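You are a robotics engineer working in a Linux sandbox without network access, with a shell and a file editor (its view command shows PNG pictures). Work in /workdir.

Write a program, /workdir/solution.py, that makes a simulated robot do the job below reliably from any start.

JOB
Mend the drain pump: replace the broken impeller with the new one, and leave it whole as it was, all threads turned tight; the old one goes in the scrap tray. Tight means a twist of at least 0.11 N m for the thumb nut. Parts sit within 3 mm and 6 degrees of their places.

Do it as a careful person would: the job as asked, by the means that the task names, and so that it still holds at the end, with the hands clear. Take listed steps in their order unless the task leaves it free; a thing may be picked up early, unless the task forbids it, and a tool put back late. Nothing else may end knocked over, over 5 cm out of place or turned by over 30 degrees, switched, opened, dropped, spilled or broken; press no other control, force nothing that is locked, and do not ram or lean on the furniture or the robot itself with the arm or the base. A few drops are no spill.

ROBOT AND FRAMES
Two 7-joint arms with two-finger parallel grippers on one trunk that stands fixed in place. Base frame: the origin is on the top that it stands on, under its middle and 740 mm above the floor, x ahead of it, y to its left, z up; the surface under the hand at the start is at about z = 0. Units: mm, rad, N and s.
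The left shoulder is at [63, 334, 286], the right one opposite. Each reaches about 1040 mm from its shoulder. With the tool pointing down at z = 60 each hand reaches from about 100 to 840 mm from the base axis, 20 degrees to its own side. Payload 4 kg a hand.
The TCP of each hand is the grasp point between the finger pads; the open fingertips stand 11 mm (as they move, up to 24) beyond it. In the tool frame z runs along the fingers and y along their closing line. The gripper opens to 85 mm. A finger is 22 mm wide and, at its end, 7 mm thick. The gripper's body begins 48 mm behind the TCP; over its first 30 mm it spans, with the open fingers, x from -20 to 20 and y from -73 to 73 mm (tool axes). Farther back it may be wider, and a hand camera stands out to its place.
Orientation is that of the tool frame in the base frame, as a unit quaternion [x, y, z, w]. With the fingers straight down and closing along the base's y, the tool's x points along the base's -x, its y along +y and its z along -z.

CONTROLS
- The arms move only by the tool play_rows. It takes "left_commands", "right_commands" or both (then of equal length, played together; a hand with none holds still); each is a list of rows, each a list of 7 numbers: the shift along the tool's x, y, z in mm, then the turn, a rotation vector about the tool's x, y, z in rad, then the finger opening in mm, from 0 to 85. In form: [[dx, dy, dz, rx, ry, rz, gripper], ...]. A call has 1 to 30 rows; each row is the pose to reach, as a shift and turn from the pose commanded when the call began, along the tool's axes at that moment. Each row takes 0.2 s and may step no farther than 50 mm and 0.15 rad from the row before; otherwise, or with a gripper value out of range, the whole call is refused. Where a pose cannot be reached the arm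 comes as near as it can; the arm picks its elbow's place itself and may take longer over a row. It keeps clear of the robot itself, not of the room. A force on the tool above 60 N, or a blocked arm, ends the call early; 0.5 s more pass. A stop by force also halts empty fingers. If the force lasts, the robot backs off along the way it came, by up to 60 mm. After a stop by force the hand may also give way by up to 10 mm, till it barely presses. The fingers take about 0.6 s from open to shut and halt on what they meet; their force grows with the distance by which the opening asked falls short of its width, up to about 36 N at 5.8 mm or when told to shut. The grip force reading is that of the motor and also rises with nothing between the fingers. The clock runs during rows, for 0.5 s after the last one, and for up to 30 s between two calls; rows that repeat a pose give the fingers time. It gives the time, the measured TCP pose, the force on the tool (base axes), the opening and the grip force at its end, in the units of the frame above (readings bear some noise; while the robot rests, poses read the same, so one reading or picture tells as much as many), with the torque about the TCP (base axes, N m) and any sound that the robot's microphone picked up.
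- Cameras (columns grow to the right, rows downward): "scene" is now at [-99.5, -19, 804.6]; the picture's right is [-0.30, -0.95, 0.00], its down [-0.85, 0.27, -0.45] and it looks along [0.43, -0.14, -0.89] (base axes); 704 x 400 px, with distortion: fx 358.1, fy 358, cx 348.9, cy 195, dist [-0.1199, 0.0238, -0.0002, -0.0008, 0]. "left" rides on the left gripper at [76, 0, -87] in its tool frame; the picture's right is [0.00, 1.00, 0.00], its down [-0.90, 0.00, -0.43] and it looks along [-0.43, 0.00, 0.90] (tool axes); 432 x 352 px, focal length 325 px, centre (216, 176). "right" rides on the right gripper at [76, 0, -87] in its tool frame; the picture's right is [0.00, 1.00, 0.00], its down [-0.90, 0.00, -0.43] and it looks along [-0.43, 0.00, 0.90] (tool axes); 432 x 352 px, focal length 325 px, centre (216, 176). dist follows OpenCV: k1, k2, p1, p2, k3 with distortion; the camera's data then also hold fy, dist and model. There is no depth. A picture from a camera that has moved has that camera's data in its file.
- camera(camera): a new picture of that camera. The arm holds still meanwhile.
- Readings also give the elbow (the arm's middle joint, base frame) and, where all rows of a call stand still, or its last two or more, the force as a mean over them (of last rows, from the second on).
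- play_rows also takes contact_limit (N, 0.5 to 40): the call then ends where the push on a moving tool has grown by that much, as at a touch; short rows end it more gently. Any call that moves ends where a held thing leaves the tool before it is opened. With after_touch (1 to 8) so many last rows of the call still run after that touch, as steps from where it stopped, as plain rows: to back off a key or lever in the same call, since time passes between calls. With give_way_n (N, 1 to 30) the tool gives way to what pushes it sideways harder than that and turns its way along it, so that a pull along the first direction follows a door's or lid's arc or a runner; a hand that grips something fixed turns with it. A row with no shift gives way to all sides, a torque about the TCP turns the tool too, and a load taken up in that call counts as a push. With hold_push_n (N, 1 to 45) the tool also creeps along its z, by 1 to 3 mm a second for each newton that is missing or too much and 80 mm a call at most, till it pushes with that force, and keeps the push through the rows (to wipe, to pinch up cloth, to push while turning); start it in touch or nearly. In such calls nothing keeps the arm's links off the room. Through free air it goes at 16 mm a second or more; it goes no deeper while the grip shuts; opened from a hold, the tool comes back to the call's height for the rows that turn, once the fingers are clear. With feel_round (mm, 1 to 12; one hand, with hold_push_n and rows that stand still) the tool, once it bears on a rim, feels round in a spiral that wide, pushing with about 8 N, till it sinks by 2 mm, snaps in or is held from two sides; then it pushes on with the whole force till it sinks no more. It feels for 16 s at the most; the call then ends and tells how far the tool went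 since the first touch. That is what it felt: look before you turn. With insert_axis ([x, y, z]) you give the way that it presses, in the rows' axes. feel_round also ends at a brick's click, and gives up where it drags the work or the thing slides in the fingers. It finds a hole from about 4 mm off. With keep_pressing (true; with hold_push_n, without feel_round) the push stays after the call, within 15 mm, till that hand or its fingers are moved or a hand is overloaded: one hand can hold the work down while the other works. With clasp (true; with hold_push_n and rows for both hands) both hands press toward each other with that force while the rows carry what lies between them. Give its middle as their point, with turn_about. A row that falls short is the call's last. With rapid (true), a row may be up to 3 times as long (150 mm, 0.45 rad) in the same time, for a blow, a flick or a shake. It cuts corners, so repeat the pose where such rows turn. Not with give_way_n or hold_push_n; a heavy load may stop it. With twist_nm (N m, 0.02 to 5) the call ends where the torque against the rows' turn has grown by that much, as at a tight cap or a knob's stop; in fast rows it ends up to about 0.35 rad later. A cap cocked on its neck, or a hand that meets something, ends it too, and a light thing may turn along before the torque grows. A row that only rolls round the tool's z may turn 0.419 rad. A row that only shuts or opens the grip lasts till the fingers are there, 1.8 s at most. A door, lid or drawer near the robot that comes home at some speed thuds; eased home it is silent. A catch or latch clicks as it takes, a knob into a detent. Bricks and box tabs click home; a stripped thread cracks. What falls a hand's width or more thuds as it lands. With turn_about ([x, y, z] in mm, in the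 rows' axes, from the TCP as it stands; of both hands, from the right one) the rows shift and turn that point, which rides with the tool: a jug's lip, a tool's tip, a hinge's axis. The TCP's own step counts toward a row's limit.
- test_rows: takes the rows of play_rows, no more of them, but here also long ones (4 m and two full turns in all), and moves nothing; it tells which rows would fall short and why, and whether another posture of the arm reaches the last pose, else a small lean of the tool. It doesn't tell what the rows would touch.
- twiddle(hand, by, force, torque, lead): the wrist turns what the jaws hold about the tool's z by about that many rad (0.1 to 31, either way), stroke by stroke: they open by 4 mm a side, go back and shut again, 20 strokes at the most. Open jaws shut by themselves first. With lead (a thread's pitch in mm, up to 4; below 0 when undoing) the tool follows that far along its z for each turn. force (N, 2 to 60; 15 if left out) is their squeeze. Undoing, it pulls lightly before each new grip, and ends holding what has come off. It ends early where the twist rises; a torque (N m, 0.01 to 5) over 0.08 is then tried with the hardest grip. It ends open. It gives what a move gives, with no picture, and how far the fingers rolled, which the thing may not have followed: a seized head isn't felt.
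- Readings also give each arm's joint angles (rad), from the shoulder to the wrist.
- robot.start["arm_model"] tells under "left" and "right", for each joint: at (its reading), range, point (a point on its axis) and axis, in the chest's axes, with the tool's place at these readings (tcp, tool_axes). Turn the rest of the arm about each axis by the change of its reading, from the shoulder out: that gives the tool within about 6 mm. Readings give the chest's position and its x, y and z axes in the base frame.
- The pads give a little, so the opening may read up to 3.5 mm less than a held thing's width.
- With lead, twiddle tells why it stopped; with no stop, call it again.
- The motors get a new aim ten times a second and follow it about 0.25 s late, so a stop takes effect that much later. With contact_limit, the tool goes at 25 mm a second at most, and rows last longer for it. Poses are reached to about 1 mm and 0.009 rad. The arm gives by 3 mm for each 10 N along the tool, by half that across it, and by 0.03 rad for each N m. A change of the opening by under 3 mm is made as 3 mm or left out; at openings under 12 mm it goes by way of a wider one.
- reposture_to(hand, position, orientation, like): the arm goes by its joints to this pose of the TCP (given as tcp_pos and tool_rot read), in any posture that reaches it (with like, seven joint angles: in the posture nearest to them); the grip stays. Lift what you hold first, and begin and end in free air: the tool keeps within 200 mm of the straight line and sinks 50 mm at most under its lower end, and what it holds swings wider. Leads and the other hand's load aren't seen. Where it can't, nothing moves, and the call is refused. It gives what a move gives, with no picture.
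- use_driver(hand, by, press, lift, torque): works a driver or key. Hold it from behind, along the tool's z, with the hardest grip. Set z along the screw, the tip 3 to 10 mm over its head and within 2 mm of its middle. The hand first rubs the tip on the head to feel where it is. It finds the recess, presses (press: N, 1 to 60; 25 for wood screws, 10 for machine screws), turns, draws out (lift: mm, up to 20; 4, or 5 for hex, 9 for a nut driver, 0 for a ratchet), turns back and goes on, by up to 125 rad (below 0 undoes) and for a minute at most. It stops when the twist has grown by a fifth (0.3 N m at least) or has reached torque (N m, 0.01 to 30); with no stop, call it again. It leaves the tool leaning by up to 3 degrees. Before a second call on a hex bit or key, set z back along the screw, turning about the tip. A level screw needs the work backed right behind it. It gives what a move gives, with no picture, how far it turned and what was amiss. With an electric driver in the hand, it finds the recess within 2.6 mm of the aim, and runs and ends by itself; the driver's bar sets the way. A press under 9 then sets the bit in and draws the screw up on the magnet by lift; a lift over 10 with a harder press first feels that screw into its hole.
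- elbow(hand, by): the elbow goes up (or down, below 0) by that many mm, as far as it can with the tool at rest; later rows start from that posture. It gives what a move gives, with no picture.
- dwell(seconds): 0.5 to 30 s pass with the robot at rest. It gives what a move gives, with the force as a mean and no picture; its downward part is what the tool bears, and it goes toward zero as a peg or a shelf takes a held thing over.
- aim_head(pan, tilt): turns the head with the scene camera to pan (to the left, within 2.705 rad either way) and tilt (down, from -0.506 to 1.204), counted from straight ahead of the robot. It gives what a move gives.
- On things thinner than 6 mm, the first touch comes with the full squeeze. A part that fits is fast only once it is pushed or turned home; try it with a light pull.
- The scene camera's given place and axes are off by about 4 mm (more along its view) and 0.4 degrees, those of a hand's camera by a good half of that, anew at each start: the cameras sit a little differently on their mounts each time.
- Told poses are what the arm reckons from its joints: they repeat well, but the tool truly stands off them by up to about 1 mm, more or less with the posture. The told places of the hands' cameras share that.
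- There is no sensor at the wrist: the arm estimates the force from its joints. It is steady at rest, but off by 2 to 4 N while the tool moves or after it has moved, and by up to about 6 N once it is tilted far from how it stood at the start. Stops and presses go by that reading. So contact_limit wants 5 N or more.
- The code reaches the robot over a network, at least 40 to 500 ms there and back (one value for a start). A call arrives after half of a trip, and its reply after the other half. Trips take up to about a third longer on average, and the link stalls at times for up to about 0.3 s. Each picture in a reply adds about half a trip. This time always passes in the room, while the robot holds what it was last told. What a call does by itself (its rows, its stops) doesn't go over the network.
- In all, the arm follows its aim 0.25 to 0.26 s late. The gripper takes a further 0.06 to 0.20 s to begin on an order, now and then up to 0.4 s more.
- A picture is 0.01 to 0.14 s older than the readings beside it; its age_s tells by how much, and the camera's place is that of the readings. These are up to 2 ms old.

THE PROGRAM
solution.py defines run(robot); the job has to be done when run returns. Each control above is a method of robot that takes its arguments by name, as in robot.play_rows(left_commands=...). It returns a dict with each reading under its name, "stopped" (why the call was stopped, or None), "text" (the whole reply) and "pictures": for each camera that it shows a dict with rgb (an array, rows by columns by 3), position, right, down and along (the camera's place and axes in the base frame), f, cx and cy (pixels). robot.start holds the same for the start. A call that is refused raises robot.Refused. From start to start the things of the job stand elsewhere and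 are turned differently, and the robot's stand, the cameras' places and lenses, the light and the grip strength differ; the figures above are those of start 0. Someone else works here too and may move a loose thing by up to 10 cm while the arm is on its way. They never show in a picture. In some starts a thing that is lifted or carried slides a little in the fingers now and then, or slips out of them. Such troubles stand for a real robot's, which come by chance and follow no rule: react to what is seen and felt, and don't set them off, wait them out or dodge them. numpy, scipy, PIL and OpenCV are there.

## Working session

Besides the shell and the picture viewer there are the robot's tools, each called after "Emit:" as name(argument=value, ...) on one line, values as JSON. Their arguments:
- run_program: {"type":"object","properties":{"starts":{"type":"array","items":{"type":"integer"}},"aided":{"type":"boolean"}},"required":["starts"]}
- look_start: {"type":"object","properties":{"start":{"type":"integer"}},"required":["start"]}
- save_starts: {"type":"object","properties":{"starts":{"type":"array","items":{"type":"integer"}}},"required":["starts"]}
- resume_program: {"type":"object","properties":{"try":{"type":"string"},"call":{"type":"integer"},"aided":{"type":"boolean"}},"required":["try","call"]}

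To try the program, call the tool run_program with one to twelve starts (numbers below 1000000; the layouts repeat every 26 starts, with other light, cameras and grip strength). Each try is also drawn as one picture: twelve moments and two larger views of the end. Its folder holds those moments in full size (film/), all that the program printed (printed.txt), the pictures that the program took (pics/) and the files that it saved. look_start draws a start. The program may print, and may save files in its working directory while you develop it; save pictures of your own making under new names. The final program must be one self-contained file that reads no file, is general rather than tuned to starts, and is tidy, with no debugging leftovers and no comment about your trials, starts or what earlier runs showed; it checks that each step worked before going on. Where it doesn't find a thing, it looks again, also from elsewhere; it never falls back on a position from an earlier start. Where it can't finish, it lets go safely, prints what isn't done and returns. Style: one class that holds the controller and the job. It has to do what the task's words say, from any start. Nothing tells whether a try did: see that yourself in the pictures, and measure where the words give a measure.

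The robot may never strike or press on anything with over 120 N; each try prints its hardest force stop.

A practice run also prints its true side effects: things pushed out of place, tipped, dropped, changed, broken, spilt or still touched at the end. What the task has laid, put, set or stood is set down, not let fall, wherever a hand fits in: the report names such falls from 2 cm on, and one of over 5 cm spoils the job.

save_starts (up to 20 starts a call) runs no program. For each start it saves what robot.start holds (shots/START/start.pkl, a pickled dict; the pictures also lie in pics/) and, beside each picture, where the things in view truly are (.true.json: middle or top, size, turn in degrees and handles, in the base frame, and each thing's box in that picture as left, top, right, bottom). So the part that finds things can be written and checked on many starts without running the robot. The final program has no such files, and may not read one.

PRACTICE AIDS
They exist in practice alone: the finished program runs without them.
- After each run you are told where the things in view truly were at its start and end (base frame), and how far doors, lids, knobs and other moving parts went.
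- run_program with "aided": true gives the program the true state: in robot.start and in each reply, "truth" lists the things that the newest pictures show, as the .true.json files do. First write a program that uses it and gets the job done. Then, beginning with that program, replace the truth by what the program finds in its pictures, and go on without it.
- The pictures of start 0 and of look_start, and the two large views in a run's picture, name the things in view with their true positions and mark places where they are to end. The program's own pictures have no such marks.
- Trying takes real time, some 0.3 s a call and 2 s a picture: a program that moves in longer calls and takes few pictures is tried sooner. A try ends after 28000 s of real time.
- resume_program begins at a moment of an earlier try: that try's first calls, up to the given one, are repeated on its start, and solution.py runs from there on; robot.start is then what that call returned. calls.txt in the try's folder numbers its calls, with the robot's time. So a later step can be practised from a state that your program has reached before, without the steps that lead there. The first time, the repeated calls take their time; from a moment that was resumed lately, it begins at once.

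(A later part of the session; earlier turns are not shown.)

```bash
cd /workdir/dev; cat src/e_find* src/f_handle*
```

```text
    # ------------------------------------------------------------------ looking for things

    def survey(self):
        views, (ahead, _) = [], self.reading['head pan, tilt']
        for pan in -1.6, -0.55, 0.55, 1.6:
            self.robot.aim_head(pan=pan, tilt=1.2)
            views.append(self.look('scene'))
        self.reading = self.robot.aim_head(pan=ahead, tilt=1.2)
        return views

    def places_to_look(self, part):
        """Where a thing may be: at its last place, where the head sees its colour, or where the head sees nothing."""
        near = self.pump.pose if part.pose is None else part.pose
        if part.pose is not None:
            yield near
        views = self.survey()
        yield from self.hints(views, part)
        green = np.any([self.from_above(view, 'green', 0) for view in views], 0)
        size = 2 * (part.shape.core // CELL) - 1
        hidden = GRID[cv2.erode(np.uint8(self.table & ~green), np.ones((size, size))) > 0]
        while len(hidden):
            at = hidden[norm(hidden - near[:3, 3], axis=1).argmin()]
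            hidden = hidden[norm(hidden - at, axis=1) > 100]
            yield upright(at)

    def find(self, part):
        """Searches the table for a thing with the hands' cameras."""
        if self.held:
            self.lay(self.held)
            if self.held:
                return
        for place in self.places_to_look(part):
            aims = (upright(place[:3, 3] * (1, 1, 0), YAWS[::2, None]) @ pitched(LEANS) @ DOWN).reshape(-1, 4, 4)
            if self.go_over(drawn_back(aims, 200), 0, OPEN, hands=[self.hand, OTHER[self.hand]]) is not None:
                view = self.look()
                part.place = 'tray' if self.lies_in_tray(view, part) else 'table'
                if part.place == 'tray' or self.recognise(view, part):
                    return
        raise RuntimeError(f'the {part.name} is not to be found')

    def observe(self, thing):
        """Looks at a thing under the hand; where it is not there, searches for it and gives None."""
        view = self.look()
        if self.held:
            self.check_hold(view)
        if self.recognise(view, thing):
            return view
        self.find(thing)
        return None

    def get_ready(self):
        """Finds the pump, raises the arms, maps the table and calibrates the working hand's camera."""
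        views = [self.develop(self.robot.start['pictures']['scene'], 'scene')]
        self.map_table(views)
        if not self.recognise(views[0], self.pump):
            views += self.survey()
            self.map_table(views)
            if not any(self.recognise(view, self.pump) for view in views[1:]):
                raise RuntimeError('the pump is not to be found')
        self.main = 'left' if self.pump.pose[1, 3] < 0 else 'right'
        for hand in OTHER[self.main], self.main:
            self.stow(hand)
        views += self.survey()
        self.map_table(views)
        self.map_walls()
        self.map_leaflet(views)
        for thing in self.tray, self.new:
            thing.pose = next(iter(self.hints(views, thing)), None)
        self.use(self.main)
        self.calibrate()
        self.home = self.pump.pose

    def calibrate(self):
        """Finds how the camera really sits on the hand, from views of the pump with the wrist turned differently."""
        views, poses = [], []
        for twist, height in (180, 260), (60, 190), (300, 190), (180, 190), (120, 220), (240, 220):
            goals = upright(self.pump.pose[:3, 3] + height * UP, YAWS) @ DOWN
            costs = 30 * abs(self.polar(self.hand, goals)[:, 3] - np.radians(twist))
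            view = self.go_over(goals, 0, OPEN, costs=costs) is not None and self.observe(self.pump)
            if view and self.hand == self.main:
                views, poses = zip(*[(seen, pose) for seen, pose in zip([*views, view], [*poses, self.pump.pose])
                                     if apart(pose, self.pump.pose) < 20])
            self.use(self.main)
            if len(views) == 4:
                views[0].doubt = np.array([2, 2, 4, 0.004, 0.004, 0.004])
                self.pump.pose, self.lens[self.main] = self.fit(views, self.pump, self.pump.pose, STANDING, poses)
                self.map_table(views)
                return
        raise RuntimeError('the pump cannot be seen from enough sides')

    # ------------------------------------------------------------------ taking and placing

    @staticmethod
    def grasps(shape, leans):
        """Tool poses that hold a part, in its frame. A leaning hand turns about a point just above its fingertips."""
        pivots = np.multiply.outer(np.maximum(shape.tips, 0.7 + 11 * abs(np.sin(leans))) + 6 * np.cos(leans), UP)
        tools = upright(pivots, shape.grips[:, None]) @ pitched(leans) @ DOWN
        return drawn_back(tools, np.interp(shape.width, *FINGERTIP) - 6).reshape(-1, 4, 4)

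    def reach_for(self, part, hands):
        """Puts the open fingers round a part; tells whether that worked."""
        on_pump = part.place == 'pump'
        holder = self.pump if on_pump else part
        grasps, costs = self.grasps(part.shape, LEANS[:1] if on_pump else LEANS), 0
        if not on_pump and part.shape.period == TURN:
            there = self.room(self.main, self.pump.pose @ part.seat @ grasps, part.shape.opening, self.pump)
            costs = 20 * (there < 0) - there.clip(0, 20) / 2
        before = holder.pose
        goal = self.go_over(self.pose_of(part) @ grasps, STAND_OFF, part.shape.opening, holder, costs, hands)
        if goal is None:
            self.find(holder)
            return False
        if not self.observe(holder):
            return False
        goal = holder.pose @ inv(before) @ goal
        change = inv(self.tool()) @ goal
        if norm(change[:2, 3]) > 8 or norm(rotvec(change)) > 0.25:
            return False
        self.move(drawn_back(goal, 28), goal, step=8, contact_limit=8)
        if norm((inv(self.tool()) @ goal)[:3, 3]) > 0.8:
            self.move(goal, contact_limit=8)
        if norm((inv(self.tool()) @ goal)[:3, 3]) > 2.5:
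            self.release(part.shape.opening, STAND_OFF)
            return False
        return True

    def take(self, part):
        """Grips the part between the fingers; tells whether it is held."""
        hold = inv(self.tool()) @ self.pose_of(part)
        if not self.squeeze(part):
            self.release(part.shape.opening, STAND_OFF)
            return False
        hold[1, 3] = 0
        self.held, part.place, part.hold, part.pose, part.rise = part, 'hand', hold, None, 0
        return True

    def put(self, part, place):
        part.place, part.pose = place, None if place == 'pump' else self.standing(self.pose_of(part))
        self.release(part.shape.width + 6 if place == 'tray' else part.shape.opening, STAND_OFF)

    @staticmethod
    def standing(pose):
        return upright(pose[:3, 3] * (1, 1, 0), np.arctan2(pose[1, 0], pose[0, 0]))

    def pick(self, part):
        """Lifts a part from the table, by the hand that is to use it if that can reach it."""
        taker = part.taker or self.main
        if part.pose is None:
            self.find(part)
        if self.reach_for(part, [taker, OTHER[taker]]) and self.take(part):
            self.move(drawn_back(self.tool(), STAND_OFF))

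    def places(self, part, reserved):
        """Free poses for a part on the table, with costs: best near the pump, roomy and easy for the hands."""
        shape, pump = part.shape, self.pump.pose[:3, 3]
        free = np.minimum(CELL * cv2.distanceTransform(np.uint8(self.bare), cv2.DIST_L2, 5),
                          self.distances(GRID + UP, self.obstacles(self.hand) + reserved))
        spots = GRID[::5, ::5][((free > shape.core + 10) & (norm(GRID - pump, axis=2) < 700))[::5, ::5]]
        costs = 0.03 * norm(spots - pump, axis=1)
        grasps = [(part.taker or self.main, frame())]
        if grasps[0][0] != self.hand:
            grasps.append((self.hand, pitched(np.arcsin(part.hold[0, 2]))))
        for hand, lean in grasps:
            tools = self.hanging(hand, spots + 25 * UP)
            ease = np.sort([self.room(hand, tools @ upright(yaw=roll) @ lean, shape.opening) for roll in ROLLS], 0)[-2]
            costs += 100 * (ease < 3) - 0.4 * ease.clip(None, 30)
        for share in 0.3, 0.5, 0.7, 0.9:
            between = self.hanging(self.main, pump + share * (spots - pump) + 200 * UP)
            costs += 20 * (self.room(self.main, between, shape.opening) < 0)
        poses = upright(spots[np.argsort(costs)[:600], None], YAWS).reshape(-1, 4, 4)
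        cells = (carry(poses, np.concatenate(shape.solids)[::4]) - GRID[0, 0])[..., 1::-1] / CELL
        margins = self.sample(free, cells).min(1)
        costs = np.repeat(np.sort(costs)[:600], len(YAWS)) - 0.5 * margins.clip(None, 30)
        best = [index for index in np.argsort(costs) if margins[index] > 10][:3000]
        if not best:
            raise RuntimeError(f'there is no free place for the {part.name}')
        return poses[best], costs[best]

    def lay(self, part):
        """Sets the held part down on bare table, keeping the best places for larger parts that are yet to come."""
        shape, reserved = part.shape, []
        for thing in self.chamber, self.cover:
            if thing.place == self.old.place == 'pump':
                best = self.places(thing, reserved)[0][0]
                reserved += [(centre, half, radius + 8) for centre, half, radius in placed(best, *thing.shape.blocks)]
        poses, costs = self.places(part, reserved)
        goal = self.go_over(poses @ inv(part.hold), STAND_OFF, shape.opening, costs=costs)
        if goal is None:
            raise RuntimeError(f'there is no free place for the {part.name}')
        view = self.look()
        self.check_hold(view)
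        pose = goal @ part.hold
        goal = raised(goal, shape.radius * np.sin(tilt_of(pose)) - pose[2, 3])
        if self.looks_bare(view, pose):
            if self.lower(goal, (5, 7)) < 5:
                self.put(part, 'table')
            else:
                self.bare &= norm(GRID - pose[:3, 3], axis=2) > shape.core
                self.move(drawn_back(goal, STAND_OFF))

    def discard(self, part):
        """Sets the held part down in the scrap tray, or lays it out for the other hand if that is too far."""
        if self.tray.pose is None:
            self.find(self.tray)
            return
        before, span = self.tray.pose, part.shape.width + 16
        tilts = frame(np.multiply.outer(part.shape.radius * abs(np.sin(LEANS)), UP), np.outer(LEANS, part.hold[1, :3]))
        goals = (before @ upright(TRAY.floor * UP, YAWS[:, None]) @ tilts @ inv(part.hold)).reshape(-1, 4, 4)
        goal = self.go_over(goals, 2 * STAND_OFF, span)
        if goal is None:
            part.taker = OTHER[self.hand]
            self.lay(part)
        elif self.observe(self.tray) and apart(before, self.tray.pose) < 8:
            goal = self.tray.pose @ inv(before) @ goal
            if self.room(self.hand, goal[None], span)[0] > -1 and norm(rotvec(inv(self.tool()) @ goal)) < 0.3:
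                self.move(drawn_back(goal, STAND_OFF))
                if self.lower(goal, (5, 7)) < 8:
                    self.put(part, 'tray')
                    if not self.lies_in_tray(self.look(), part):
                        self.find(part)
                else:
                    self.move(drawn_back(goal, STAND_OFF))

    def recover(self):
        """Finds out where a part that left the fingers has come to lie."""
        part, pose = self.held, self.pose_of(self.held)
        print(f'The {part.name} slipped from the fingers.')
        part.place, part.pose = 'table', self.standing(pose)
        self.release(part.shape.opening, STAND_OFF)
        if apart(pose, self.pump.pose @ part.seat) < 15:
            self.inspect(part)
        else:
            self.find(part)
```

```bash
cd /workdir/dev; cat src/g_pump* src/h_job*; cat tail.py; cat rp.py
```

```text
    # ------------------------------------------------------------------ work on the pump

    def inspect(self, part):
        """Looks from above how far a part stands over its seat in the pump; if it is not there, searches for it."""
        part.place, part.pose, part.rise = 'pump', None, 0
        for _ in range(3):
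            goals = upright(self.pose_of(part)[:3, 3] * (1, 1, 0) + 180 * UP, YAWS) @ DOWN
            near = self.hand == self.main and norm(self.tool()[:3, 3] - goals[0, :3, 3]) < 45
            there = near or self.go_over(goals, 0, part.shape.opening, hands=[self.main]) is not None
            if there and (view := self.observe(self.pump)):
                break
        else:
            raise RuntimeError(f'the {part.name} cannot be checked')
        rise = self.rise_of(view, part)
        if rise is None:
            part.place, part.pose = 'table', self.standing(self.pose_of(part))
            self.find(part)
        elif rise > 2.5:
            part.rise = rise

    def shift_pump(self, goal):
        """Drags the pump to a pose nearby, holding it by the inlet's tube."""
        for _ in range(4):
            if not 2 < np.hypot(apart(goal, self.pump.pose), 50 * yaw_of(inv(goal) @ self.pump.pose)) < 40:
                return
            if self.reach_for(self.cover, [self.main]):
                before = self.tool()
                if self.squeeze(self.cover):
                    self.move(goal @ inv(self.pump.pose) @ before, step=2, contact_limit=15)
                self.pump.pose = self.standing(self.tool() @ inv(before) @ self.pump.pose)
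                self.release(COVER.opening, STAND_OFF)
                self.observe(self.pump)

    def make_room(self):
        """Moves the pump a little if a nut stands too near an arm's column for the hand to turn there."""
        shifts = np.array([(x, y, 0) for x, y in product(range(-32, 33, 4), repeat=2) if np.hypot(x, y) < 33])
        poses = frame(shifts) @ self.pump.pose
        nuts = carry(poses, np.c_[STUDS, [0] * 3])[..., :2]
        space = norm(nuts - SHOULDER[OTHER[self.main]][:2], axis=2).min(1)
        rim = carry(poses, np.linspace(PLATE[[0, 1, 3, 2]], PLATE[[1, 3, 2, 0]], 8).reshape(-1, 3))
        free = self.distances(rim, self.obstacles(self.main, self.pump)).min(1)
        steps = norm(shifts, axis=1)
        if space[steps.argmin()] < 127:
            costs = steps + 5 * (137 - space).clip(0) + 0.5 * (40 - free).clip(0) + 20 * (8 - free).clip(0)
            self.shift_pump(poses[costs.argmin()])

    def roll(self, angle, opening, sink=0.0):
        """Sets the fingers, then rolls and sinks the tool slowly till it rests; tells whether it got there."""
        goal = self.tool() @ upright(yaw=angle)
        shares = np.r_[np.linspace(0, 1, int(abs(angle) / 0.19) + 2), 1]
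        stopped = self.send([[0, 0, share * sink, 0, 0, share * angle, opening] for share in shares])
        return not stopped and norm(rotvec(inv(self.tool()) @ goal)) < 0.15

    def spin(self, nut, height):
        """Runs the nut between the open fingers along its thread by a height; tells whether each stroke took it."""
        angle, opening = -TURN * height / PITCH, NUT.opening - 3
        back, forth = self.free_rolls()[::int(np.sign(angle))]
        if abs(forth - back) < 0.3:
            raise RuntimeError(f'there is no room to turn the {nut.name}')
        strokes = int(np.ceil(angle / (forth - back)))
        for stroke in range(strokes):
            if not self.roll(-angle / strokes if stroke else back, opening):
                return False
            if stroke % 4 == 1 and self.recognise(self.look(), self.pump) and apart(self.tool(), self.pose_of(nut)) > 5:
                return False
            if not self.roll(angle / strokes, SHUT, -height / strokes) or abs(self.width() - NUT.width) > 3:
                return False
        return self.roll(-angle / strokes / 2, opening)

    def wiggle(self, angle, sink, swings):
        """Twists the held impeller to and fro on its shaft while the hand sinks or rises."""
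        turns = angle * np.sin(np.linspace(0, TURN, 13)[1:])
        for _ in range(0, swings, 2):
            if self.send([[0, 0, sink * (k + 1) / 6 / swings, 0, 0, turn, SHUT] for k, turn in enumerate(turns)]):
                return

    def remove(self, part):
        """Takes a part off the pump."""
        if not self.reach_for(part, [self.main]):
            return
        if part.shape is NUT:
            if not self.spin(part, max(THREAD_START - self.pose_of(part)[2, 3], 0) + 1.3):
                self.put(part, 'pump')
                self.inspect(part)
                return
            part.rise = max(part.rise, THREAD_START - part.seat[2, 3])
            self.recognise(self.look(), self.pump)
        seated, before = self.tool(), self.pump.pose
        if not self.take(part):
            self.inspect(part)
            return
        clear = raised(seated, max(STUD_TOP + 8 - self.pose_of(part)[2, 3], 8))
        if part.shape is IMPELLER:
            self.wiggle(0.55, part.seat[2, 3] - SHAFT_TOP - 3, 12)
        for push in 7, 9:
            if not self.move(clear, step=4, contact_limit=push):
                break
        risen = self.tool()[2, 3] > clear[2, 3] - 3
        if risen and self.recognise(self.look(), self.pump) and apart(before, self.pump.pose) < 6:
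            self.move(raised(self.tool(), 22))
        else:
            self.lower(seated, (8,))
            self.put(part, 'pump')
            self.inspect(part)

    def enter(self, part, seat):
        """Lowers the held part onto its studs or shaft; tells whether they went into it."""
        def over(height):
            return raised(self.pump.pose @ seat @ inv(part.hold), height - seat[2, 3])

        entry = part.shape.entry
        for _ in range(4):
            self.move(over(entry + 8), step=8, contact_limit=8)
            view = self.look()
            self.check_hold(view)
            if not self.recognise(view, self.pump) or apart(over(entry), self.tool()) > 6 or tilt_of(part.hold) > 0.06:
                break
            self.move(over(entry + 5), over(entry + 2), step=3)
            self.lower(over(seat[2, 3]), (6,))
            if self.pose_of(part)[2, 3] < entry - 2.5:
                return True
        self.move(raised(self.tool(), HOVER - self.pose_of(part)[2, 3]))
        return False

    def install(self, part):
        """Puts the held part on the pump and brings it home; lays it down for a new grip if that does not work."""
        shape, goal = part.shape, None
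        rest = THREAD_START if shape is NUT else part.seat[2, 3]
        seats = upright((*part.seat[:2, 3], rest), np.arange(0, TURN - 0.01, shape.period) if shape.period else YAWS)
        goals = self.pump.pose @ seats @ inv(part.hold)
        if self.hand == self.main and tilt_of(part.hold) < 0.06:
            costs = 0.05 * apart(goals @ CAMERA, self.pump.pose)
            goal = self.go_over(goals, HOVER - rest, shape.opening, self.pump, costs)
        if goal is None:
            self.lay(part)
            return
        seat, before = seats[abs(goals - goal).sum((1, 2)).argmin()], self.pump.pose
        if not self.observe(self.pump) or apart(before, self.pump.pose) > 10 or tilt_of(part.hold) > 0.06:
            return
        if not self.enter(part, seat):
            self.lay(part)
            return

        def gap():
            return self.pose_of(part)[2, 3] - rest

        if shape is NUT:
            self.held, part.place, part.rise = None, 'pump', 0
            self.spin(part, part.seat[2, 3] - rest + 0.3)
        else:
            for push in 8, 10, 12:
                if gap() > 1.2:
                    self.move(raised(self.tool(), 2))
                    self.lower(raised(self.tool(), -gap()), (push,))
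        if shape is IMPELLER:
            if gap() > 1.2:
                self.wiggle(0.3, gap() + 2, 2 * int(gap() / 3 + 1))
            self.lower(raised(self.tool(), -gap()), (16,))
        self.put(part, 'pump')

    def tighten(self, nut):
        """Turns a nut until the torque is reached; gives how far it went, or infinity if it did not get tight."""
        if not any(self.reach_for(nut, [self.main]) for _ in range(5)):
            raise RuntimeError(f'the {nut.name} cannot be gripped')
        turned, stopped, elbow = 0, '', self.reading[self.hand + '_elbow'][2]
        while turned < 3 * TURN and not stopped:
            back, forth = self.free_rolls()
            self.roll(max(back, min(forth - 2, 0)), NUT.opening - 3)
            self.reading = self.robot.twiddle(hand=self.hand, by=max(min(forth - back, 1.2), 0.1), force=20,
                                              torque=TIGHT, lead=PITCH)
            turned, stopped = turned + max(abs(self.reading['fingers rolled']), 0.1), self.reading['stopped'] or ''
            sunk = elbow - self.reading[self.hand + '_elbow'][2]
            if sunk > 30:
                self.reading = self.robot.elbow(hand=self.hand, by=sunk)
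        self.release(NUT.opening, STAND_OFF)
        return turned if 'torque' in stopped else np.inf

    # ------------------------------------------------------------------ the job

    def transfer(self, part, destination):
        """Gets a part to the table, the tray or the pump, one checked step at a time."""
        deliver = dict(table=self.lay, tray=self.discard, pump=self.install)[destination]
        for _ in range(24):
            if part.place == destination:
                return
            try:
                dict(pump=self.remove, table=self.pick, hand=deliver)[part.place](part)
            except InterruptedError:
                self.recover()
        raise RuntimeError(f'the {part.name} did not get to the {destination}')

    def refit(self, part):
        """Puts a part into the pump, and again if it is not seen to sit on its seat."""
        for _ in range(4):
            self.transfer(part, 'pump')
            self.inspect(part)
            if part.place == 'pump' and not part.rise:
                return
            if part.shape is not NUT or part.rise > 7.5:
                self.transfer(part, 'table')
            elif part.place == 'pump' and self.reach_for(part, [self.main]):
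                self.spin(part, 1 - part.rise)
                self.put(part, 'pump')
        raise RuntimeError(f'the {part.name} does not go onto its seat')

    def tighten_nuts(self):
        """Tightens the nuts in turn until all three, one after the other, were found tight."""
        tight = 0
        for nut in 4 * self.nuts[::-1]:
            turned = self.tighten(nut)
            tight = tight + 1 if turned < 0.8 else int(turned < np.inf)
            if tight == len(self.nuts):
                return
        raise RuntimeError('the thumb nuts do not get tight')

    def withdraw(self):
        """Sets down what is still held and lifts the hand clear."""
        if self.held:
            try:
                self.transfer(self.held, 'table')
            except RuntimeError:
                if self.held:
                    self.lower(raised(self.tool(), -self.pose_of(self.held)[2, 3]), (6,))
                    self.release(OPEN, STAND_OFF)
        if self.hand:
            self.move(raised(self.tool(), max(0, 220 - self.tool()[2, 3])), contact_limit=15)

    def run(self):
        steps = [('surveying the table', self.get_ready), ('making room to turn the nuts', self.make_room)]
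        steps += [(f'taking off the {part.name}', self.transfer, part, 'table')
                  for part in (*self.nuts, self.cover, self.chamber)]
        steps += [('putting the broken impeller in the scrap tray', self.transfer, self.old, 'tray')]
        steps += [(f'fitting the {part.name}', self.refit, part) for part in (self.new, self.chamber, self.cover)]
        steps += [('making room to turn the nuts', self.make_room)]
        steps += [(f'fitting the {nut.name}', self.refit, nut) for nut in self.nuts[::-1]]
        steps += [('tightening the thumb nuts', self.tighten_nuts)]
        steps += [('moving the pump back to its place', lambda: self.shift_pump(self.home))]
        for done, (_, action, *arguments) in enumerate(steps):
            try:
                action(*arguments)
            except (RuntimeError, self.robot.Refused) as trouble:
                print(f'Stopped: {trouble}. Not done:', '; '.join(step[0] for step in steps[done:]) + '.')
                break
        else:
            print('The pump is mended.')
        self.withdraw()


def run(robot):
    PumpRepair(robot).run()


# ---------------------------------------------------------------- development logging
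import time, traceback, pickle
np.set_printoptions(suppress=True, precision=1, linewidth=220, floatmode='fixed')
LOG = open('log.txt', 'w', buffering=1)
def say(*a): print(*a, file=LOG)
def pp(T): return 'None' if T is None else '(%.1f %.1f %.1f y%.1f t%.1f)' % (*T[:3, 3], np.degrees(yaw_of(T)), np.degrees(tilt_of(T)))
def short(x):
    if hasattr(x, 'name'): return x.name
    if isinstance(x, np.ndarray): return pp(x) if x.shape == (4, 4) else str(x.shape)
    if isinstance(x, Record): return 'view'
    if isinstance(x, (float, np.floating)): return '%.2f' % x
    if isinstance(x, (tuple, list)): return '[' + ','.join(map(short, x)) + ']'
    return str(x)
def tpose(o):
    a = np.radians(o['yaw'] + 90); c = np.array((o.get('centre') or o['top'])[:2], float)
    if o['name'] == 'inlet cover': c = c - 14.4 * np.array([np.cos(a), np.sin(a)])
    return upright((*c, o['foot_top_z'][0] if 'foot_top_z' in o else 0), a)
class Spy:
    def __init__(s, r): s.r, s.start, s.Refused, s.n, s.t, s.truth, s.job, s.pics, s.t0 = r, r.start, r.Refused, 0, 0, None, None, 0, time.time()
    def __getattr__(s, name):
        def call(**kw):
            s.n += 1
            try: rep = getattr(s.r, name)(**kw)
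            except Exception as e:
                say('      #%d %s REFUSED %s' % (s.n, name, e)); raise
            s.t = rep.get('time', s.t)
            if name == 'camera':
                s.truth = rep.get('truth'); s.pics += 1; say('      #%d camera %s' % (s.n, kw['camera']))
            elif name == 'test_rows':
                if 'fall short' in rep['text']: say('      #%d test' % s.n, rep['text'][:260].replace('\n', ' '))
            elif name != 'aim_head':
                h = kw.get('hand') or [k for k in kw if k.endswith('_commands')][0].split('_')[0]
                T = frame(rep[h + '_tcp_pos'], Rotation.from_quat(rep[h + '_tool_rot']).as_rotvec())
                extra = [l for l in rep['text'].split('\n') if l and not l.startswith(('left_', 'right_', 'time', 'chest', 'head', 'stopped')) and 'joints allow' not in l]
                rows = kw.get(h + '_commands')
                say('      #%d t%.0f %s %s' % (s.n, s.t, name[:4], h[0]), 'n%d' % len(rows) if rows else '', 'cl%s' % kw['contact_limit'] if 'contact_limit' in kw else '', pp(T),
                    'F', np.array(rep[h + '_force']), 'Mz%.2f' % rep[h + '_moment'][2], 'w%.1f' % rep[h + '_gripper_width'], 'q3,7 %.1f %.1f' % (rep[h + '_joint angles'][2], rep[h + '_joint angles'][6]), 'E%d,%d,%d' % tuple(rep[h + '_elbow']) if h + '_elbow' in rep else '',
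                    ('STOP ' + rep['stopped'][:90]) if rep['stopped'] else '', ' | '.join(extra)[:200])
            return rep
        return call
def run(robot):
    spy = Spy(robot); job = PumpRepair(spy); depth = [0]
    def true_of(part, P):
        key = part.name.rstrip(' 123')
        if part is job.pump: c = [tpose(o) for o in spy.truth or [] if 'pump' in o['name'] and 'chamber' not in o['name'] and ('centre' in o or 'top' in o)]
        else: c = [tpose(o) for o in spy.truth or [] if o['name'] == key and ('centre' in o or 'top' in o)]
        return 'true ' + pp(min(c, key=lambda T: apart(T, P))) if c and P is not None else ''
    def wrap(name, quiet=False):
        f = getattr(job, name)
        def g(*a, **k):
            if not quiet: say(' ' * depth[0] + '> %s %s  t%.0f real %.0f' % (name, ' '.join(map(short, a)), spy.t, time.time() - spy.t0))
            depth[0] += 1
            try: r = f(*a, **k)
            finally: depth[0] -= 1
            if name == 'recognise': say('     rec', a[1].name, r, pp(a[1].pose), true_of(a[1], a[1].pose), ' '.join(scores))
            elif name == 'check_hold': say('     hold', job.held.name, pp(job.held.hold), 'at', pp(job.pose_of(job.held)), true_of(job.held, job.pose_of(job.held)), ' '.join(scores))
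            elif name == 'match': scores.append('%.2f' % r[1])
            elif name == 'calibrate': say('     lens', job.lens[job.main][:3, 3], 1000 * rotvec(job.lens[job.main]), pp(job.pump.pose), 'tray', pp(job.tray.pose), 'new', pp(job.new.pose), 'leaf', pp(job.fixtures[-1][0]), len(job.fixtures))
            elif name == 'travel':
                if not r: say('     travel failed', pp(a[0]))
            elif r is not None: say('     %s =' % name, short(r), ' '.join(scores) if name == 'rise_of' else '')
            if name in ('recognise', 'check_hold', 'rise_of'): scores.clear()
            return r
        setattr(job, name, g)
    scores = []
    for n in 'get_ready calibrate find lay pick remove install discard spin wiggle tighten recover inspect put withdraw stow shift_pump make_room enter'.split(): wrap(n)
    for n in 'recognise check_hold match rise_of go_over travel free_rolls lower looks_bare reach_for take back_out lies_in_tray'.split(): wrap(n, True)
    try: globals().get('experiment', PumpRepair.run)(job)
    except Exception: say(traceback.format_exc()); print('EXCEPTION', traceback.format_exc()[-400:])
    say('END t%.0f calls %d pics %d real %.0f' % (spy.t, spy.n, spy.pics, time.time() - spy.t0))
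import glob
def rep(f,a,b,n=1):
    fs=[g for g in sorted(glob.glob('/workdir/dev/src/*.py')) if a in open(g).read()]
    assert len(fs)==1,(fs,a)
    s=open(fs[0]).read(); assert n==0 or s.count(a)==n,(s.count(a),a); open(fs[0],'w').write(s.replace(a,b))
def sub(a,b): rep('',a,b)
def between(first,nxt,new):
    """replace from the text `first` up to (not including) the text `nxt`"""
    fs=[g for g in sorted(glob.glob('/workdir/dev/src/*.py')) if first in open(g).read()]
    assert len(fs)==1,(fs,first)
    s=open(fs[0]).read(); assert s.count(first)==1; a=s.index(first); b=s.index(nxt,a+1) if nxt else len(s)
    open(fs[0],'w').write(s[:a]+new+s[b:])
```

```bash
cd /workdir; cat dev/lg.sh; cat dev/elb.py; python dev/elb.py runs/021_*; ls dev; cat dev/mk.sh
```

```text
#!/bin/bash
# usage: lg.sh run_start [from_call to_call] ; env Q=1 hides calls
sed -E 's/q3,7 //; s/ +/ /g; s/the force on the tool changed by as much as was asked/FORCE/; s/stopped in row ([0-9]+) \((left|right) hand\): /r\1 /; s/; the.*//; s/ -?0.0 (y[-0-9.]+) t0.0\)/ \1)/g; s/ t0\.[0-9]\)/)/g; s/ real [0-9]+//; s/ play [lr] / /; s/\[ /[/; s/ Mz[-0-9.]+//; s/ -?[0-9]\.[0-9] -?[0-9]\.[0-9] *$//; s/thumb //g; s/ True / /' runs/$1/log.txt | awk -v a=${2:-0} -v b=${3:-9999} '{ if (match($0,/^ #[0-9]+/)) n=substr($0,3,RLENGTH-2)+0; if (n>=a && n<=b) print }' | grep -v -E "camera (left|right|scene)|go_over = \(|reach_for = *$|take = *$|looks_bare = *$" | if [ -n "$Q" ]; then grep -v -E "^ #[0-9]+ t[0-9]+ (n|repo)[^S]*$"; else cat; fi | cut -c1-${W:-190}
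import sys,re
for run in sys.argv[1:]:
    rows=[]; step=''
    for l in open(run+'/log.txt'):
        if l.startswith('> '): step=' '.join(l.split()[1:5])
        m=re.search(r'#(\d+) t\d+ (play|twid|elbo) (.).*q3,7 (\S+) (\S+) E(\S+),(\S+),(\S+)',l)
        if m: rows.append((abs(float(m.group(4))),int(m.group(8)),int(m.group(1)),step))
    print(run[-12:],'max q3',max(rows),'min E',min(rows,key=lambda r:r[1]),'n>0.9:',sum(r[0]>.9 for r in rows),'elbow calls',open(run+'/log.txt').read().count(' elbo '))
/021_start11 max q3 (0.9, 593, 431, 'install thumb nut 1') min E (0.2, 387, 249, 'discard broken impeller t668') n>0.9: 0 elbow calls 0
021_start118 max q3 (0.8, 553, 441, 'install thumb nut 1') min E (0.0, 436, 229, 'discard broken impeller t661') n>0.9: 0 elbow calls 0
/021_start12 max q3 (2.4, 603, 247, 'pick new impeller t684') min E (0.0, 459, 403, 'pick thumb nut 1') n>0.9: 6 elbow calls 0
021_start146 max q3 (0.7, 655, 101, 'remove thumb nut 2') min E (0.1, 517, 244, 'pick pump chamber t758') n>0.9: 0 elbow calls 0
021_start176 max q3 (1.0, 602, 371, 'install thumb nut 2') min E (0.0, 443, 241, 'pick new impeller t663') n>0.9: 16 elbow calls 0
/021_start18 max q3 (0.8, 693, 287, 'recover t816 real 2289') min E (0.5, 431, 315, 'pick pump chamber t857') n>0.9: 0 elbow calls 0
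021_start190 max q3 (0.8, 599, 190, 'remove thumb nut 3') min E (0.1, 446, 106, 'lay thumb nut 1') n>0.9: 0 elbow calls 0
021_start232 max q3 (1.9, 466, 414, 'pick thumb nut 1') min E (0.3, 363, 234, 'discard broken impeller t641') n>0.9: 48 elbow calls 0
s/021_start3 max q3 (0.7, 656, 103, 'remove thumb nut 2') min E (0.2, 479, 169, 'lay inlet cover t539') n>0.9: 0 elbow calls 0
/021_start30 max q3 (1.3, 573, 190, 'lay inlet cover t582') min E (1.2, 363, 193, 'lay inlet cover t582') n>0.9: 32 elbow calls 0
/021_start58 max q3 (0.8, 557, 411, 'install thumb nut 1') min E (0.0, 417, 232, 'pick new impeller t670') n>0.9: 0 elbow calls 0
/021_start88 max q3 (0.7, 696, 246, 'discard broken impeller t680') min E (0.1, 453, 206, 'lay pump chamber t597') n>0.9: 0 elbow calls 0
a.png
b.png
b239.png
b242.png
build.sh
col.py
dims.pkl
dims.py
drift.sh
e1.py
e10.py
e11.py
e12.py
e2.py
e3.py
e4.py
e5.py
e6.py
e7.py
e8.py
e9.py
elb.py
geo.py
holds.py
kin.py
lay.py
lg.sh
lib.py
m0.png
m1.png
m2.png
m21.txt
mk.sh
mk1.txt
mk2.txt
mk3.txt
mock.py
mock0.png
mock1.png
mock10.png
mock11.png
mock12.png
mock13.png
mock14.png
mock17.png
mock18.png
mock19.png
mock2.png
mock20.png
mock21.png
mock22.png
mock23.png
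mock24.png
mock25.png
mock3.png
mock4.png
mock5.png
mock6.png
mock7.png
mock8.png
mont.py
pic.py
rp.py
rv.py
src
src_018
src_020
src_021
t1.py
t10.py
t11.py
t12.py
t13.py
t14.py
t15.py
t2.py
t3.py
t4.py
t5.py
t6.py
t7.py
t8.py
t9.py
tail.py
tv.py
vis.py
x1.py
#!/bin/bash
export OMP_NUM_THREADS=1 OPENBLAS_NUM_THREADS=1; cd /workdir/dev
echo "$@" | tr ' ' '\n' | timeout 570 xargs -P2 -n2 python mock.py 2>&1 | grep -v "is mended" | sed -E 's/calibrate //; s/remove:1 lay:1 remove:2 lay:2 remove:3 lay:3 remove:cove lay:cove remove:cham lay:cham remove:impe/../; s/pick:cham install:cham pick:cove install:cove pick:3 install:3 pick:2 install:2 pick:1 install:1/../; s/Not done.*//; s/:impe//g' | cut -c1-400
```

```bash
cd /workdir; grep -n "q3,7" runs/021_start30/log.txt | awk '{for(i=1;i<=NF;i++) if($i=="q3,7") { if ($(i+1)>0.95 || $(i+1)<-0.95) print }}' | cut -c1-200 | head -60
```

```text
108:      #84 t248 play r n27  (201.7 286.3 125.6 y27.7 t0.0) F [-0.2  1.6 -1.1] Mz-0.02 w20.7 q3,7 -1.1 1.8 E283,-17,457  
112:      #87 t261 play r n27  (201.7 286.3 126.0 y27.9 t0.4) F [-0.2  0.4 -0.4] Mz0.10 w21.3 q3,7 -1.2 1.8 E284,-17,456  
114:      #89 t274 play r n27  (201.3 286.4 126.7 y27.5 t0.2) F [-0.5  0.9 -1.1] Mz-0.09 w21.3 q3,7 -1.2 1.8 E284,-15,453  
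116:      #91 t286 play r n27  (201.3 286.4 127.4 y28.0 t0.3) F [-1.1  0.9 -1.5] Mz-0.02 w20.7 q3,7 -1.2 1.8 E286,-18,454  
118:      #93 t299 play r n27  (201.4 286.4 128.5 y27.7 t0.2) F [-1.1  1.3 -0.4] Mz0.00 w20.7 q3,7 -1.2 1.8 E283,-16,457  
122:      #96 t312 play r n27  (201.4 286.6 128.5 y27.7 t0.3) F [-0.1  0.8 -0.3] Mz0.02 w21.3 q3,7 -1.2 1.8 E285,-15,454  
124:      #98 t324 play r n27  (201.4 286.4 130.0 y27.7 t0.4) F [-1.1  1.8 -0.8] Mz0.06 w21.3 q3,7 -1.2 1.8 E284,-17,456  
126:      #100 t337 play r n27  (200.9 286.3 130.5 y28.0 t0.2) F [ 0.5  1.3 -0.6] Mz0.03 w20.7 q3,7 -1.2 1.8 E285,-16,455  
128:      #102 t350 play r n27  (200.9 286.7 131.2 y27.9 t0.4) F [ 0.0  1.8 -0.2] Mz0.11 w20.7 q3,7 -1.2 1.8 E283,-16,455  
132:      #105 t363 play r n27  (201.6 286.3 131.9 y27.7 t0.4) F [-0.9  1.9 -0.7] Mz0.02 w21.3 q3,7 -1.2 1.8 E286,-17,451  
249:      #190 t591 play r n15  (166.2 87.7 179.0 y-31.2 t0.1) F [-0.2  2.1 -0.1] Mz0.13 w30.0 q3,7 -1.3 0.5 E323,-171,573  
250:      #191 t596 play r n14  (239.4 348.5 94.7 y-0.3 t0.3) F [-0.5  2.1 -0.2] Mz0.27 w30.0 q3,7 -1.2 1.6 E244,34,387  
255:      #193 t600 play r n15 cl5 (239.5 351.5 40.3 y0.3 t0.7) F [0.7 1.5 0.5] Mz0.15 w30.0 q3,7 -1.2 1.5 E255,34,363  the right upper arm leant on something, up to 18 N
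258:      #194 t603 play r n6  (240.2 349.4 91.7 y0.2 t0.7) F [ 0.2  0.7 -0.7] Mz0.11 w45.6 q3,7 -1.2 1.6 E248,31,391  the right upper arm leant on something, up to 18 N
260:      #196 t606 play r n5  (182.4 241.0 156.5 y0.3 t0.3) F [0.0 1.6 0.2] Mz-0.03 w67.6 q3,7 -1.3 1.2 E306,-47,475  
264:      #198 t610 play r n8 cl8 (184.0 238.9 100.8 y-0.2 t0.3) F [-1.0  0.9 -0.1] Mz0.21 w67.6 q3,7 -1.2 1.1 E317,-43,455  
265:      #199 t611 play r n1 cl8 (183.1 238.2 101.8 y0.2 t0.3) F [-0.2  1.1 -1.2] Mz0.01 w67.6 q3,7 -1.2 1.1 E316,-41,454  
267:      #200 t612 play r n1  (183.2 238.6 101.7 y0.2 t0.3) F [-0.4  1.2 -0.9] Mz-0.05 w52.1 q3,7 -1.2 1.1 E316,-41,454  
269:      #201 t616 play r n14 cl7 (183.1 238.3 156.9 y0.2 t0.2) F [-0.4  1.7 -1.2] Mz0.13 w52.1 q3,7 -1.3 1.2 E306,-49,479  
272:      #203 t617 play r n1  (182.1 238.3 179.4 y0.3 t0.3) F [-0.4  1.4 -0.5] Mz0.07 w52.1 q3,7 -1.3 1.2 E300,-52,490  
274:      #205 t622 play r n7  (46.1 155.3 93.2 y14.9 t0.3) F [0.0 1.5 0.4] Mz-0.07 w52.1 q3,7 -1.3 0.9 E284,-32,481  
279:      #207 t627 play r n15 cl5 (45.8 155.7 39.9 y14.9 t0.5) F [-0.8  2.0  0.6] Mz0.08 w52.1 q3,7 -1.2 0.9 E287,-16,451 STOP stopped in row 15 (right hand): the force on the tool changed by as much
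282:      #208 t629 play r n6  (46.1 155.7 95.0 y15.1 t0.7) F [-0.1  2.6 -2.1] Mz0.01 w68.4 q3,7 -1.3 1.0 E284,-32,483  
284:      #210 t632 play r n13  (103.5 98.2 174.6 y-49.0 t0.3) F [-0.7  2.6 -1.6] Mz0.02 w54.3 q3,7 -1.2 0.1 E278,-139,592  
589:      #395 t1050 play r n10  (218.6 205.1 129.2 y25.3 t0.4) F [0.0 0.6 0.2] Mz0.02 w27.6 q3,7 -1.1 1.7 E312,-83,514  
591:      #397 t1062 play r n26  (218.4 205.1 128.6 y25.2 t0.2) F [ 0.1  1.2 -0.7] Mz0.16 w27.9 q3,7 -1.1 1.7 E311,-83,517  
595:      #400 t1074 play r n26  (218.8 204.5 127.8 y25.3 t0.2) F [0.2 3.1 0.2] Mz0.19 w27.9 q3,7 -1.1 1.7 E312,-83,515  
597:      #402 t1087 play r n26  (217.9 204.6 127.5 y25.4 t0.2) F [ 0.4  1.4 -0.5] Mz-0.01 w27.6 q3,7 -1.1 1.7 E312,-83,515  
599:      #404 t1099 play r n26  (218.9 204.6 126.4 y25.5 t0.3) F [-0.1  2.6 -0.4] Mz0.12 w27.9 q3,7 -1.1 1.7 E314,-84,513  
601:      #406 t1111 play r n26  (218.8 204.7 126.0 y25.3 t0.5) F [ 0.8  1.9 -0.1] Mz0.04 w27.6 q3,7 -1.1 1.7 E314,-82,512  
605:      #409 t1124 play r n26  (218.6 204.9 124.9 y25.2 t0.4) F [ 1.4  1.0 -0.9] Mz0.16 w27.9 q3,7 -1.1 1.7 E317,-82,509  
607:      #411 t1136 play r n26  (218.2 204.7 124.3 y25.4 t0.3) F [-0.1  2.5 -0.4] Mz0.01 w27.6 q3,7 -1.1 1.7 E317,-83,509  
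```

```bash
cd /workdir; grep -l "leant" runs/*/log.txt; grep -h -o "the [a-z]* [a-z ]* leant[^|]*" runs/02*/log.txt | sort | uniq -c; echo; for r in runs/02*/; do n=$(grep -c leant $r/log.txt); [ $n -gt 0 ] && echo $r $n; done; echo; cat runs/021*/log.txt | grep -o -E "E-?[0-9]+,-?[0-9]+,-?[0-9]+ .*" | sed -E 's/^E[^ ]+ +//; s/[0-9.]+/N/g' | cut -c1-170 | sort | uniq -c | sort -rn | head -40
```

```text
runs/018_start11/log.txt
runs/018_start5/log.txt
runs/020_start11/log.txt
runs/021_start232/log.txt
runs/021_start30/log.txt
      1 the  the right upper arm leant on something, up to 54 N 
      1 the com the right forearm leant on something, up to 60 N 
      1 the com the right forearm leant on something, up to 68 N 
      1 the commanded pose is now the measured the right forearm leant on something, up to 21 N 
      1 the commanded pose is now the measured the right forearm leant on something, up to 56 N 
      1 the commanded pose is now the measured the right forearm leant on something, up to 58 N 
      1 the left upper arm leant on something, up to 8 N
      2 the right upper arm leant on something, up to 18 N

runs/020_start11/ 1
runs/021_start232/ 6
runs/021_start30/ 2

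   3709 
    153 stops so far: N, the hardest at N N
     52 hardest press of base, trunk or arm so far: N N | stops so far: N
     50 STOP the twist at the wrist rose to the torque asked for fingers rolled: N | strokes: N
     42 STOP stopped in row N (right hand): the force on the tool changed by as much as was asked; the 
     40 fingers rolled: N | strokes: N
     39 STOP stopped in row N (right hand): the force on the tool changed by as much as was asked; the  
     30 STOP stopped in row N (left hand): the force on the tool changed by as much as was asked; the c 
     30 STOP stopped in row N (left hand): the force on the tool changed by as much as was asked; the  
      5 hardest press of base, trunk or arm so far: N N | stops so far: N | fingers rolled: N | strokes: N
      5 STOP the twist at the wrist rose to the torque asked for stops so far: N, the hardest at N N | fingers rolled: N | strokes: N
      5 STOP the twist at the wrist rose to the torque asked for hardest press of base, trunk or arm so far: N N | stops so far: N | fingers rolled: N | strokes: N
      5 STOP stopped in row N (right hand): the force on the tool changed by as much as was asked; the  stops so far: N, the hardest at N N
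      4 stops so far: N, the hardest at N N | fingers rolled: N | strokes: N
      3 right hand out of reach, approached as far as the arm can: row N (row N: the arm would meet the other arm; short by N mm and N rad)
      3 STOP stopped in row N (right hand): the held thing left the tool; the commanded pose is now the 
      2 the right upper arm leant on something, up to N N
      2 STOP stopped in row N (right hand): the held thing left the tool; the commanded pose is now the heard: thud
      2 STOP stopped in row N (right hand): the arm was blocked; the commanded pose is now the measured the right forearm leant on something, up to N N | hardest press of base, t
      2 STOP stopped in row N (right hand): the arm was blocked (forearm on something outside); the com the right forearm leant on something, up to N N | hardest press of base, t
      1 STOP stopped in row N (right hand): the force on the tool passed its limit at N N (the reading stops so far: N, the hardest at N N
      1 STOP stopped in row N (right hand): the force on the tool changed by as much as was asked; the stops so far: N, the hardest at N N
      1 STOP stopped in row N (right hand): the force on the tool changed by as much as was asked; the  hardest press of base, trunk or arm so far: N N | stops so far: N
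      1 STOP stopped in row N (right hand): the arm was blocked; the commanded pose is now the measured the right forearm leant on something, up to N N | stops so far: N
      1 STOP stopped in row N (right hand): the arm was blocked (upper arm on something outside); the  the right upper arm leant on something, up to N N | hardest press of base, 
      1 STOP stopped in row N (left hand): the held thing left the tool; the commanded pose is now the  
```

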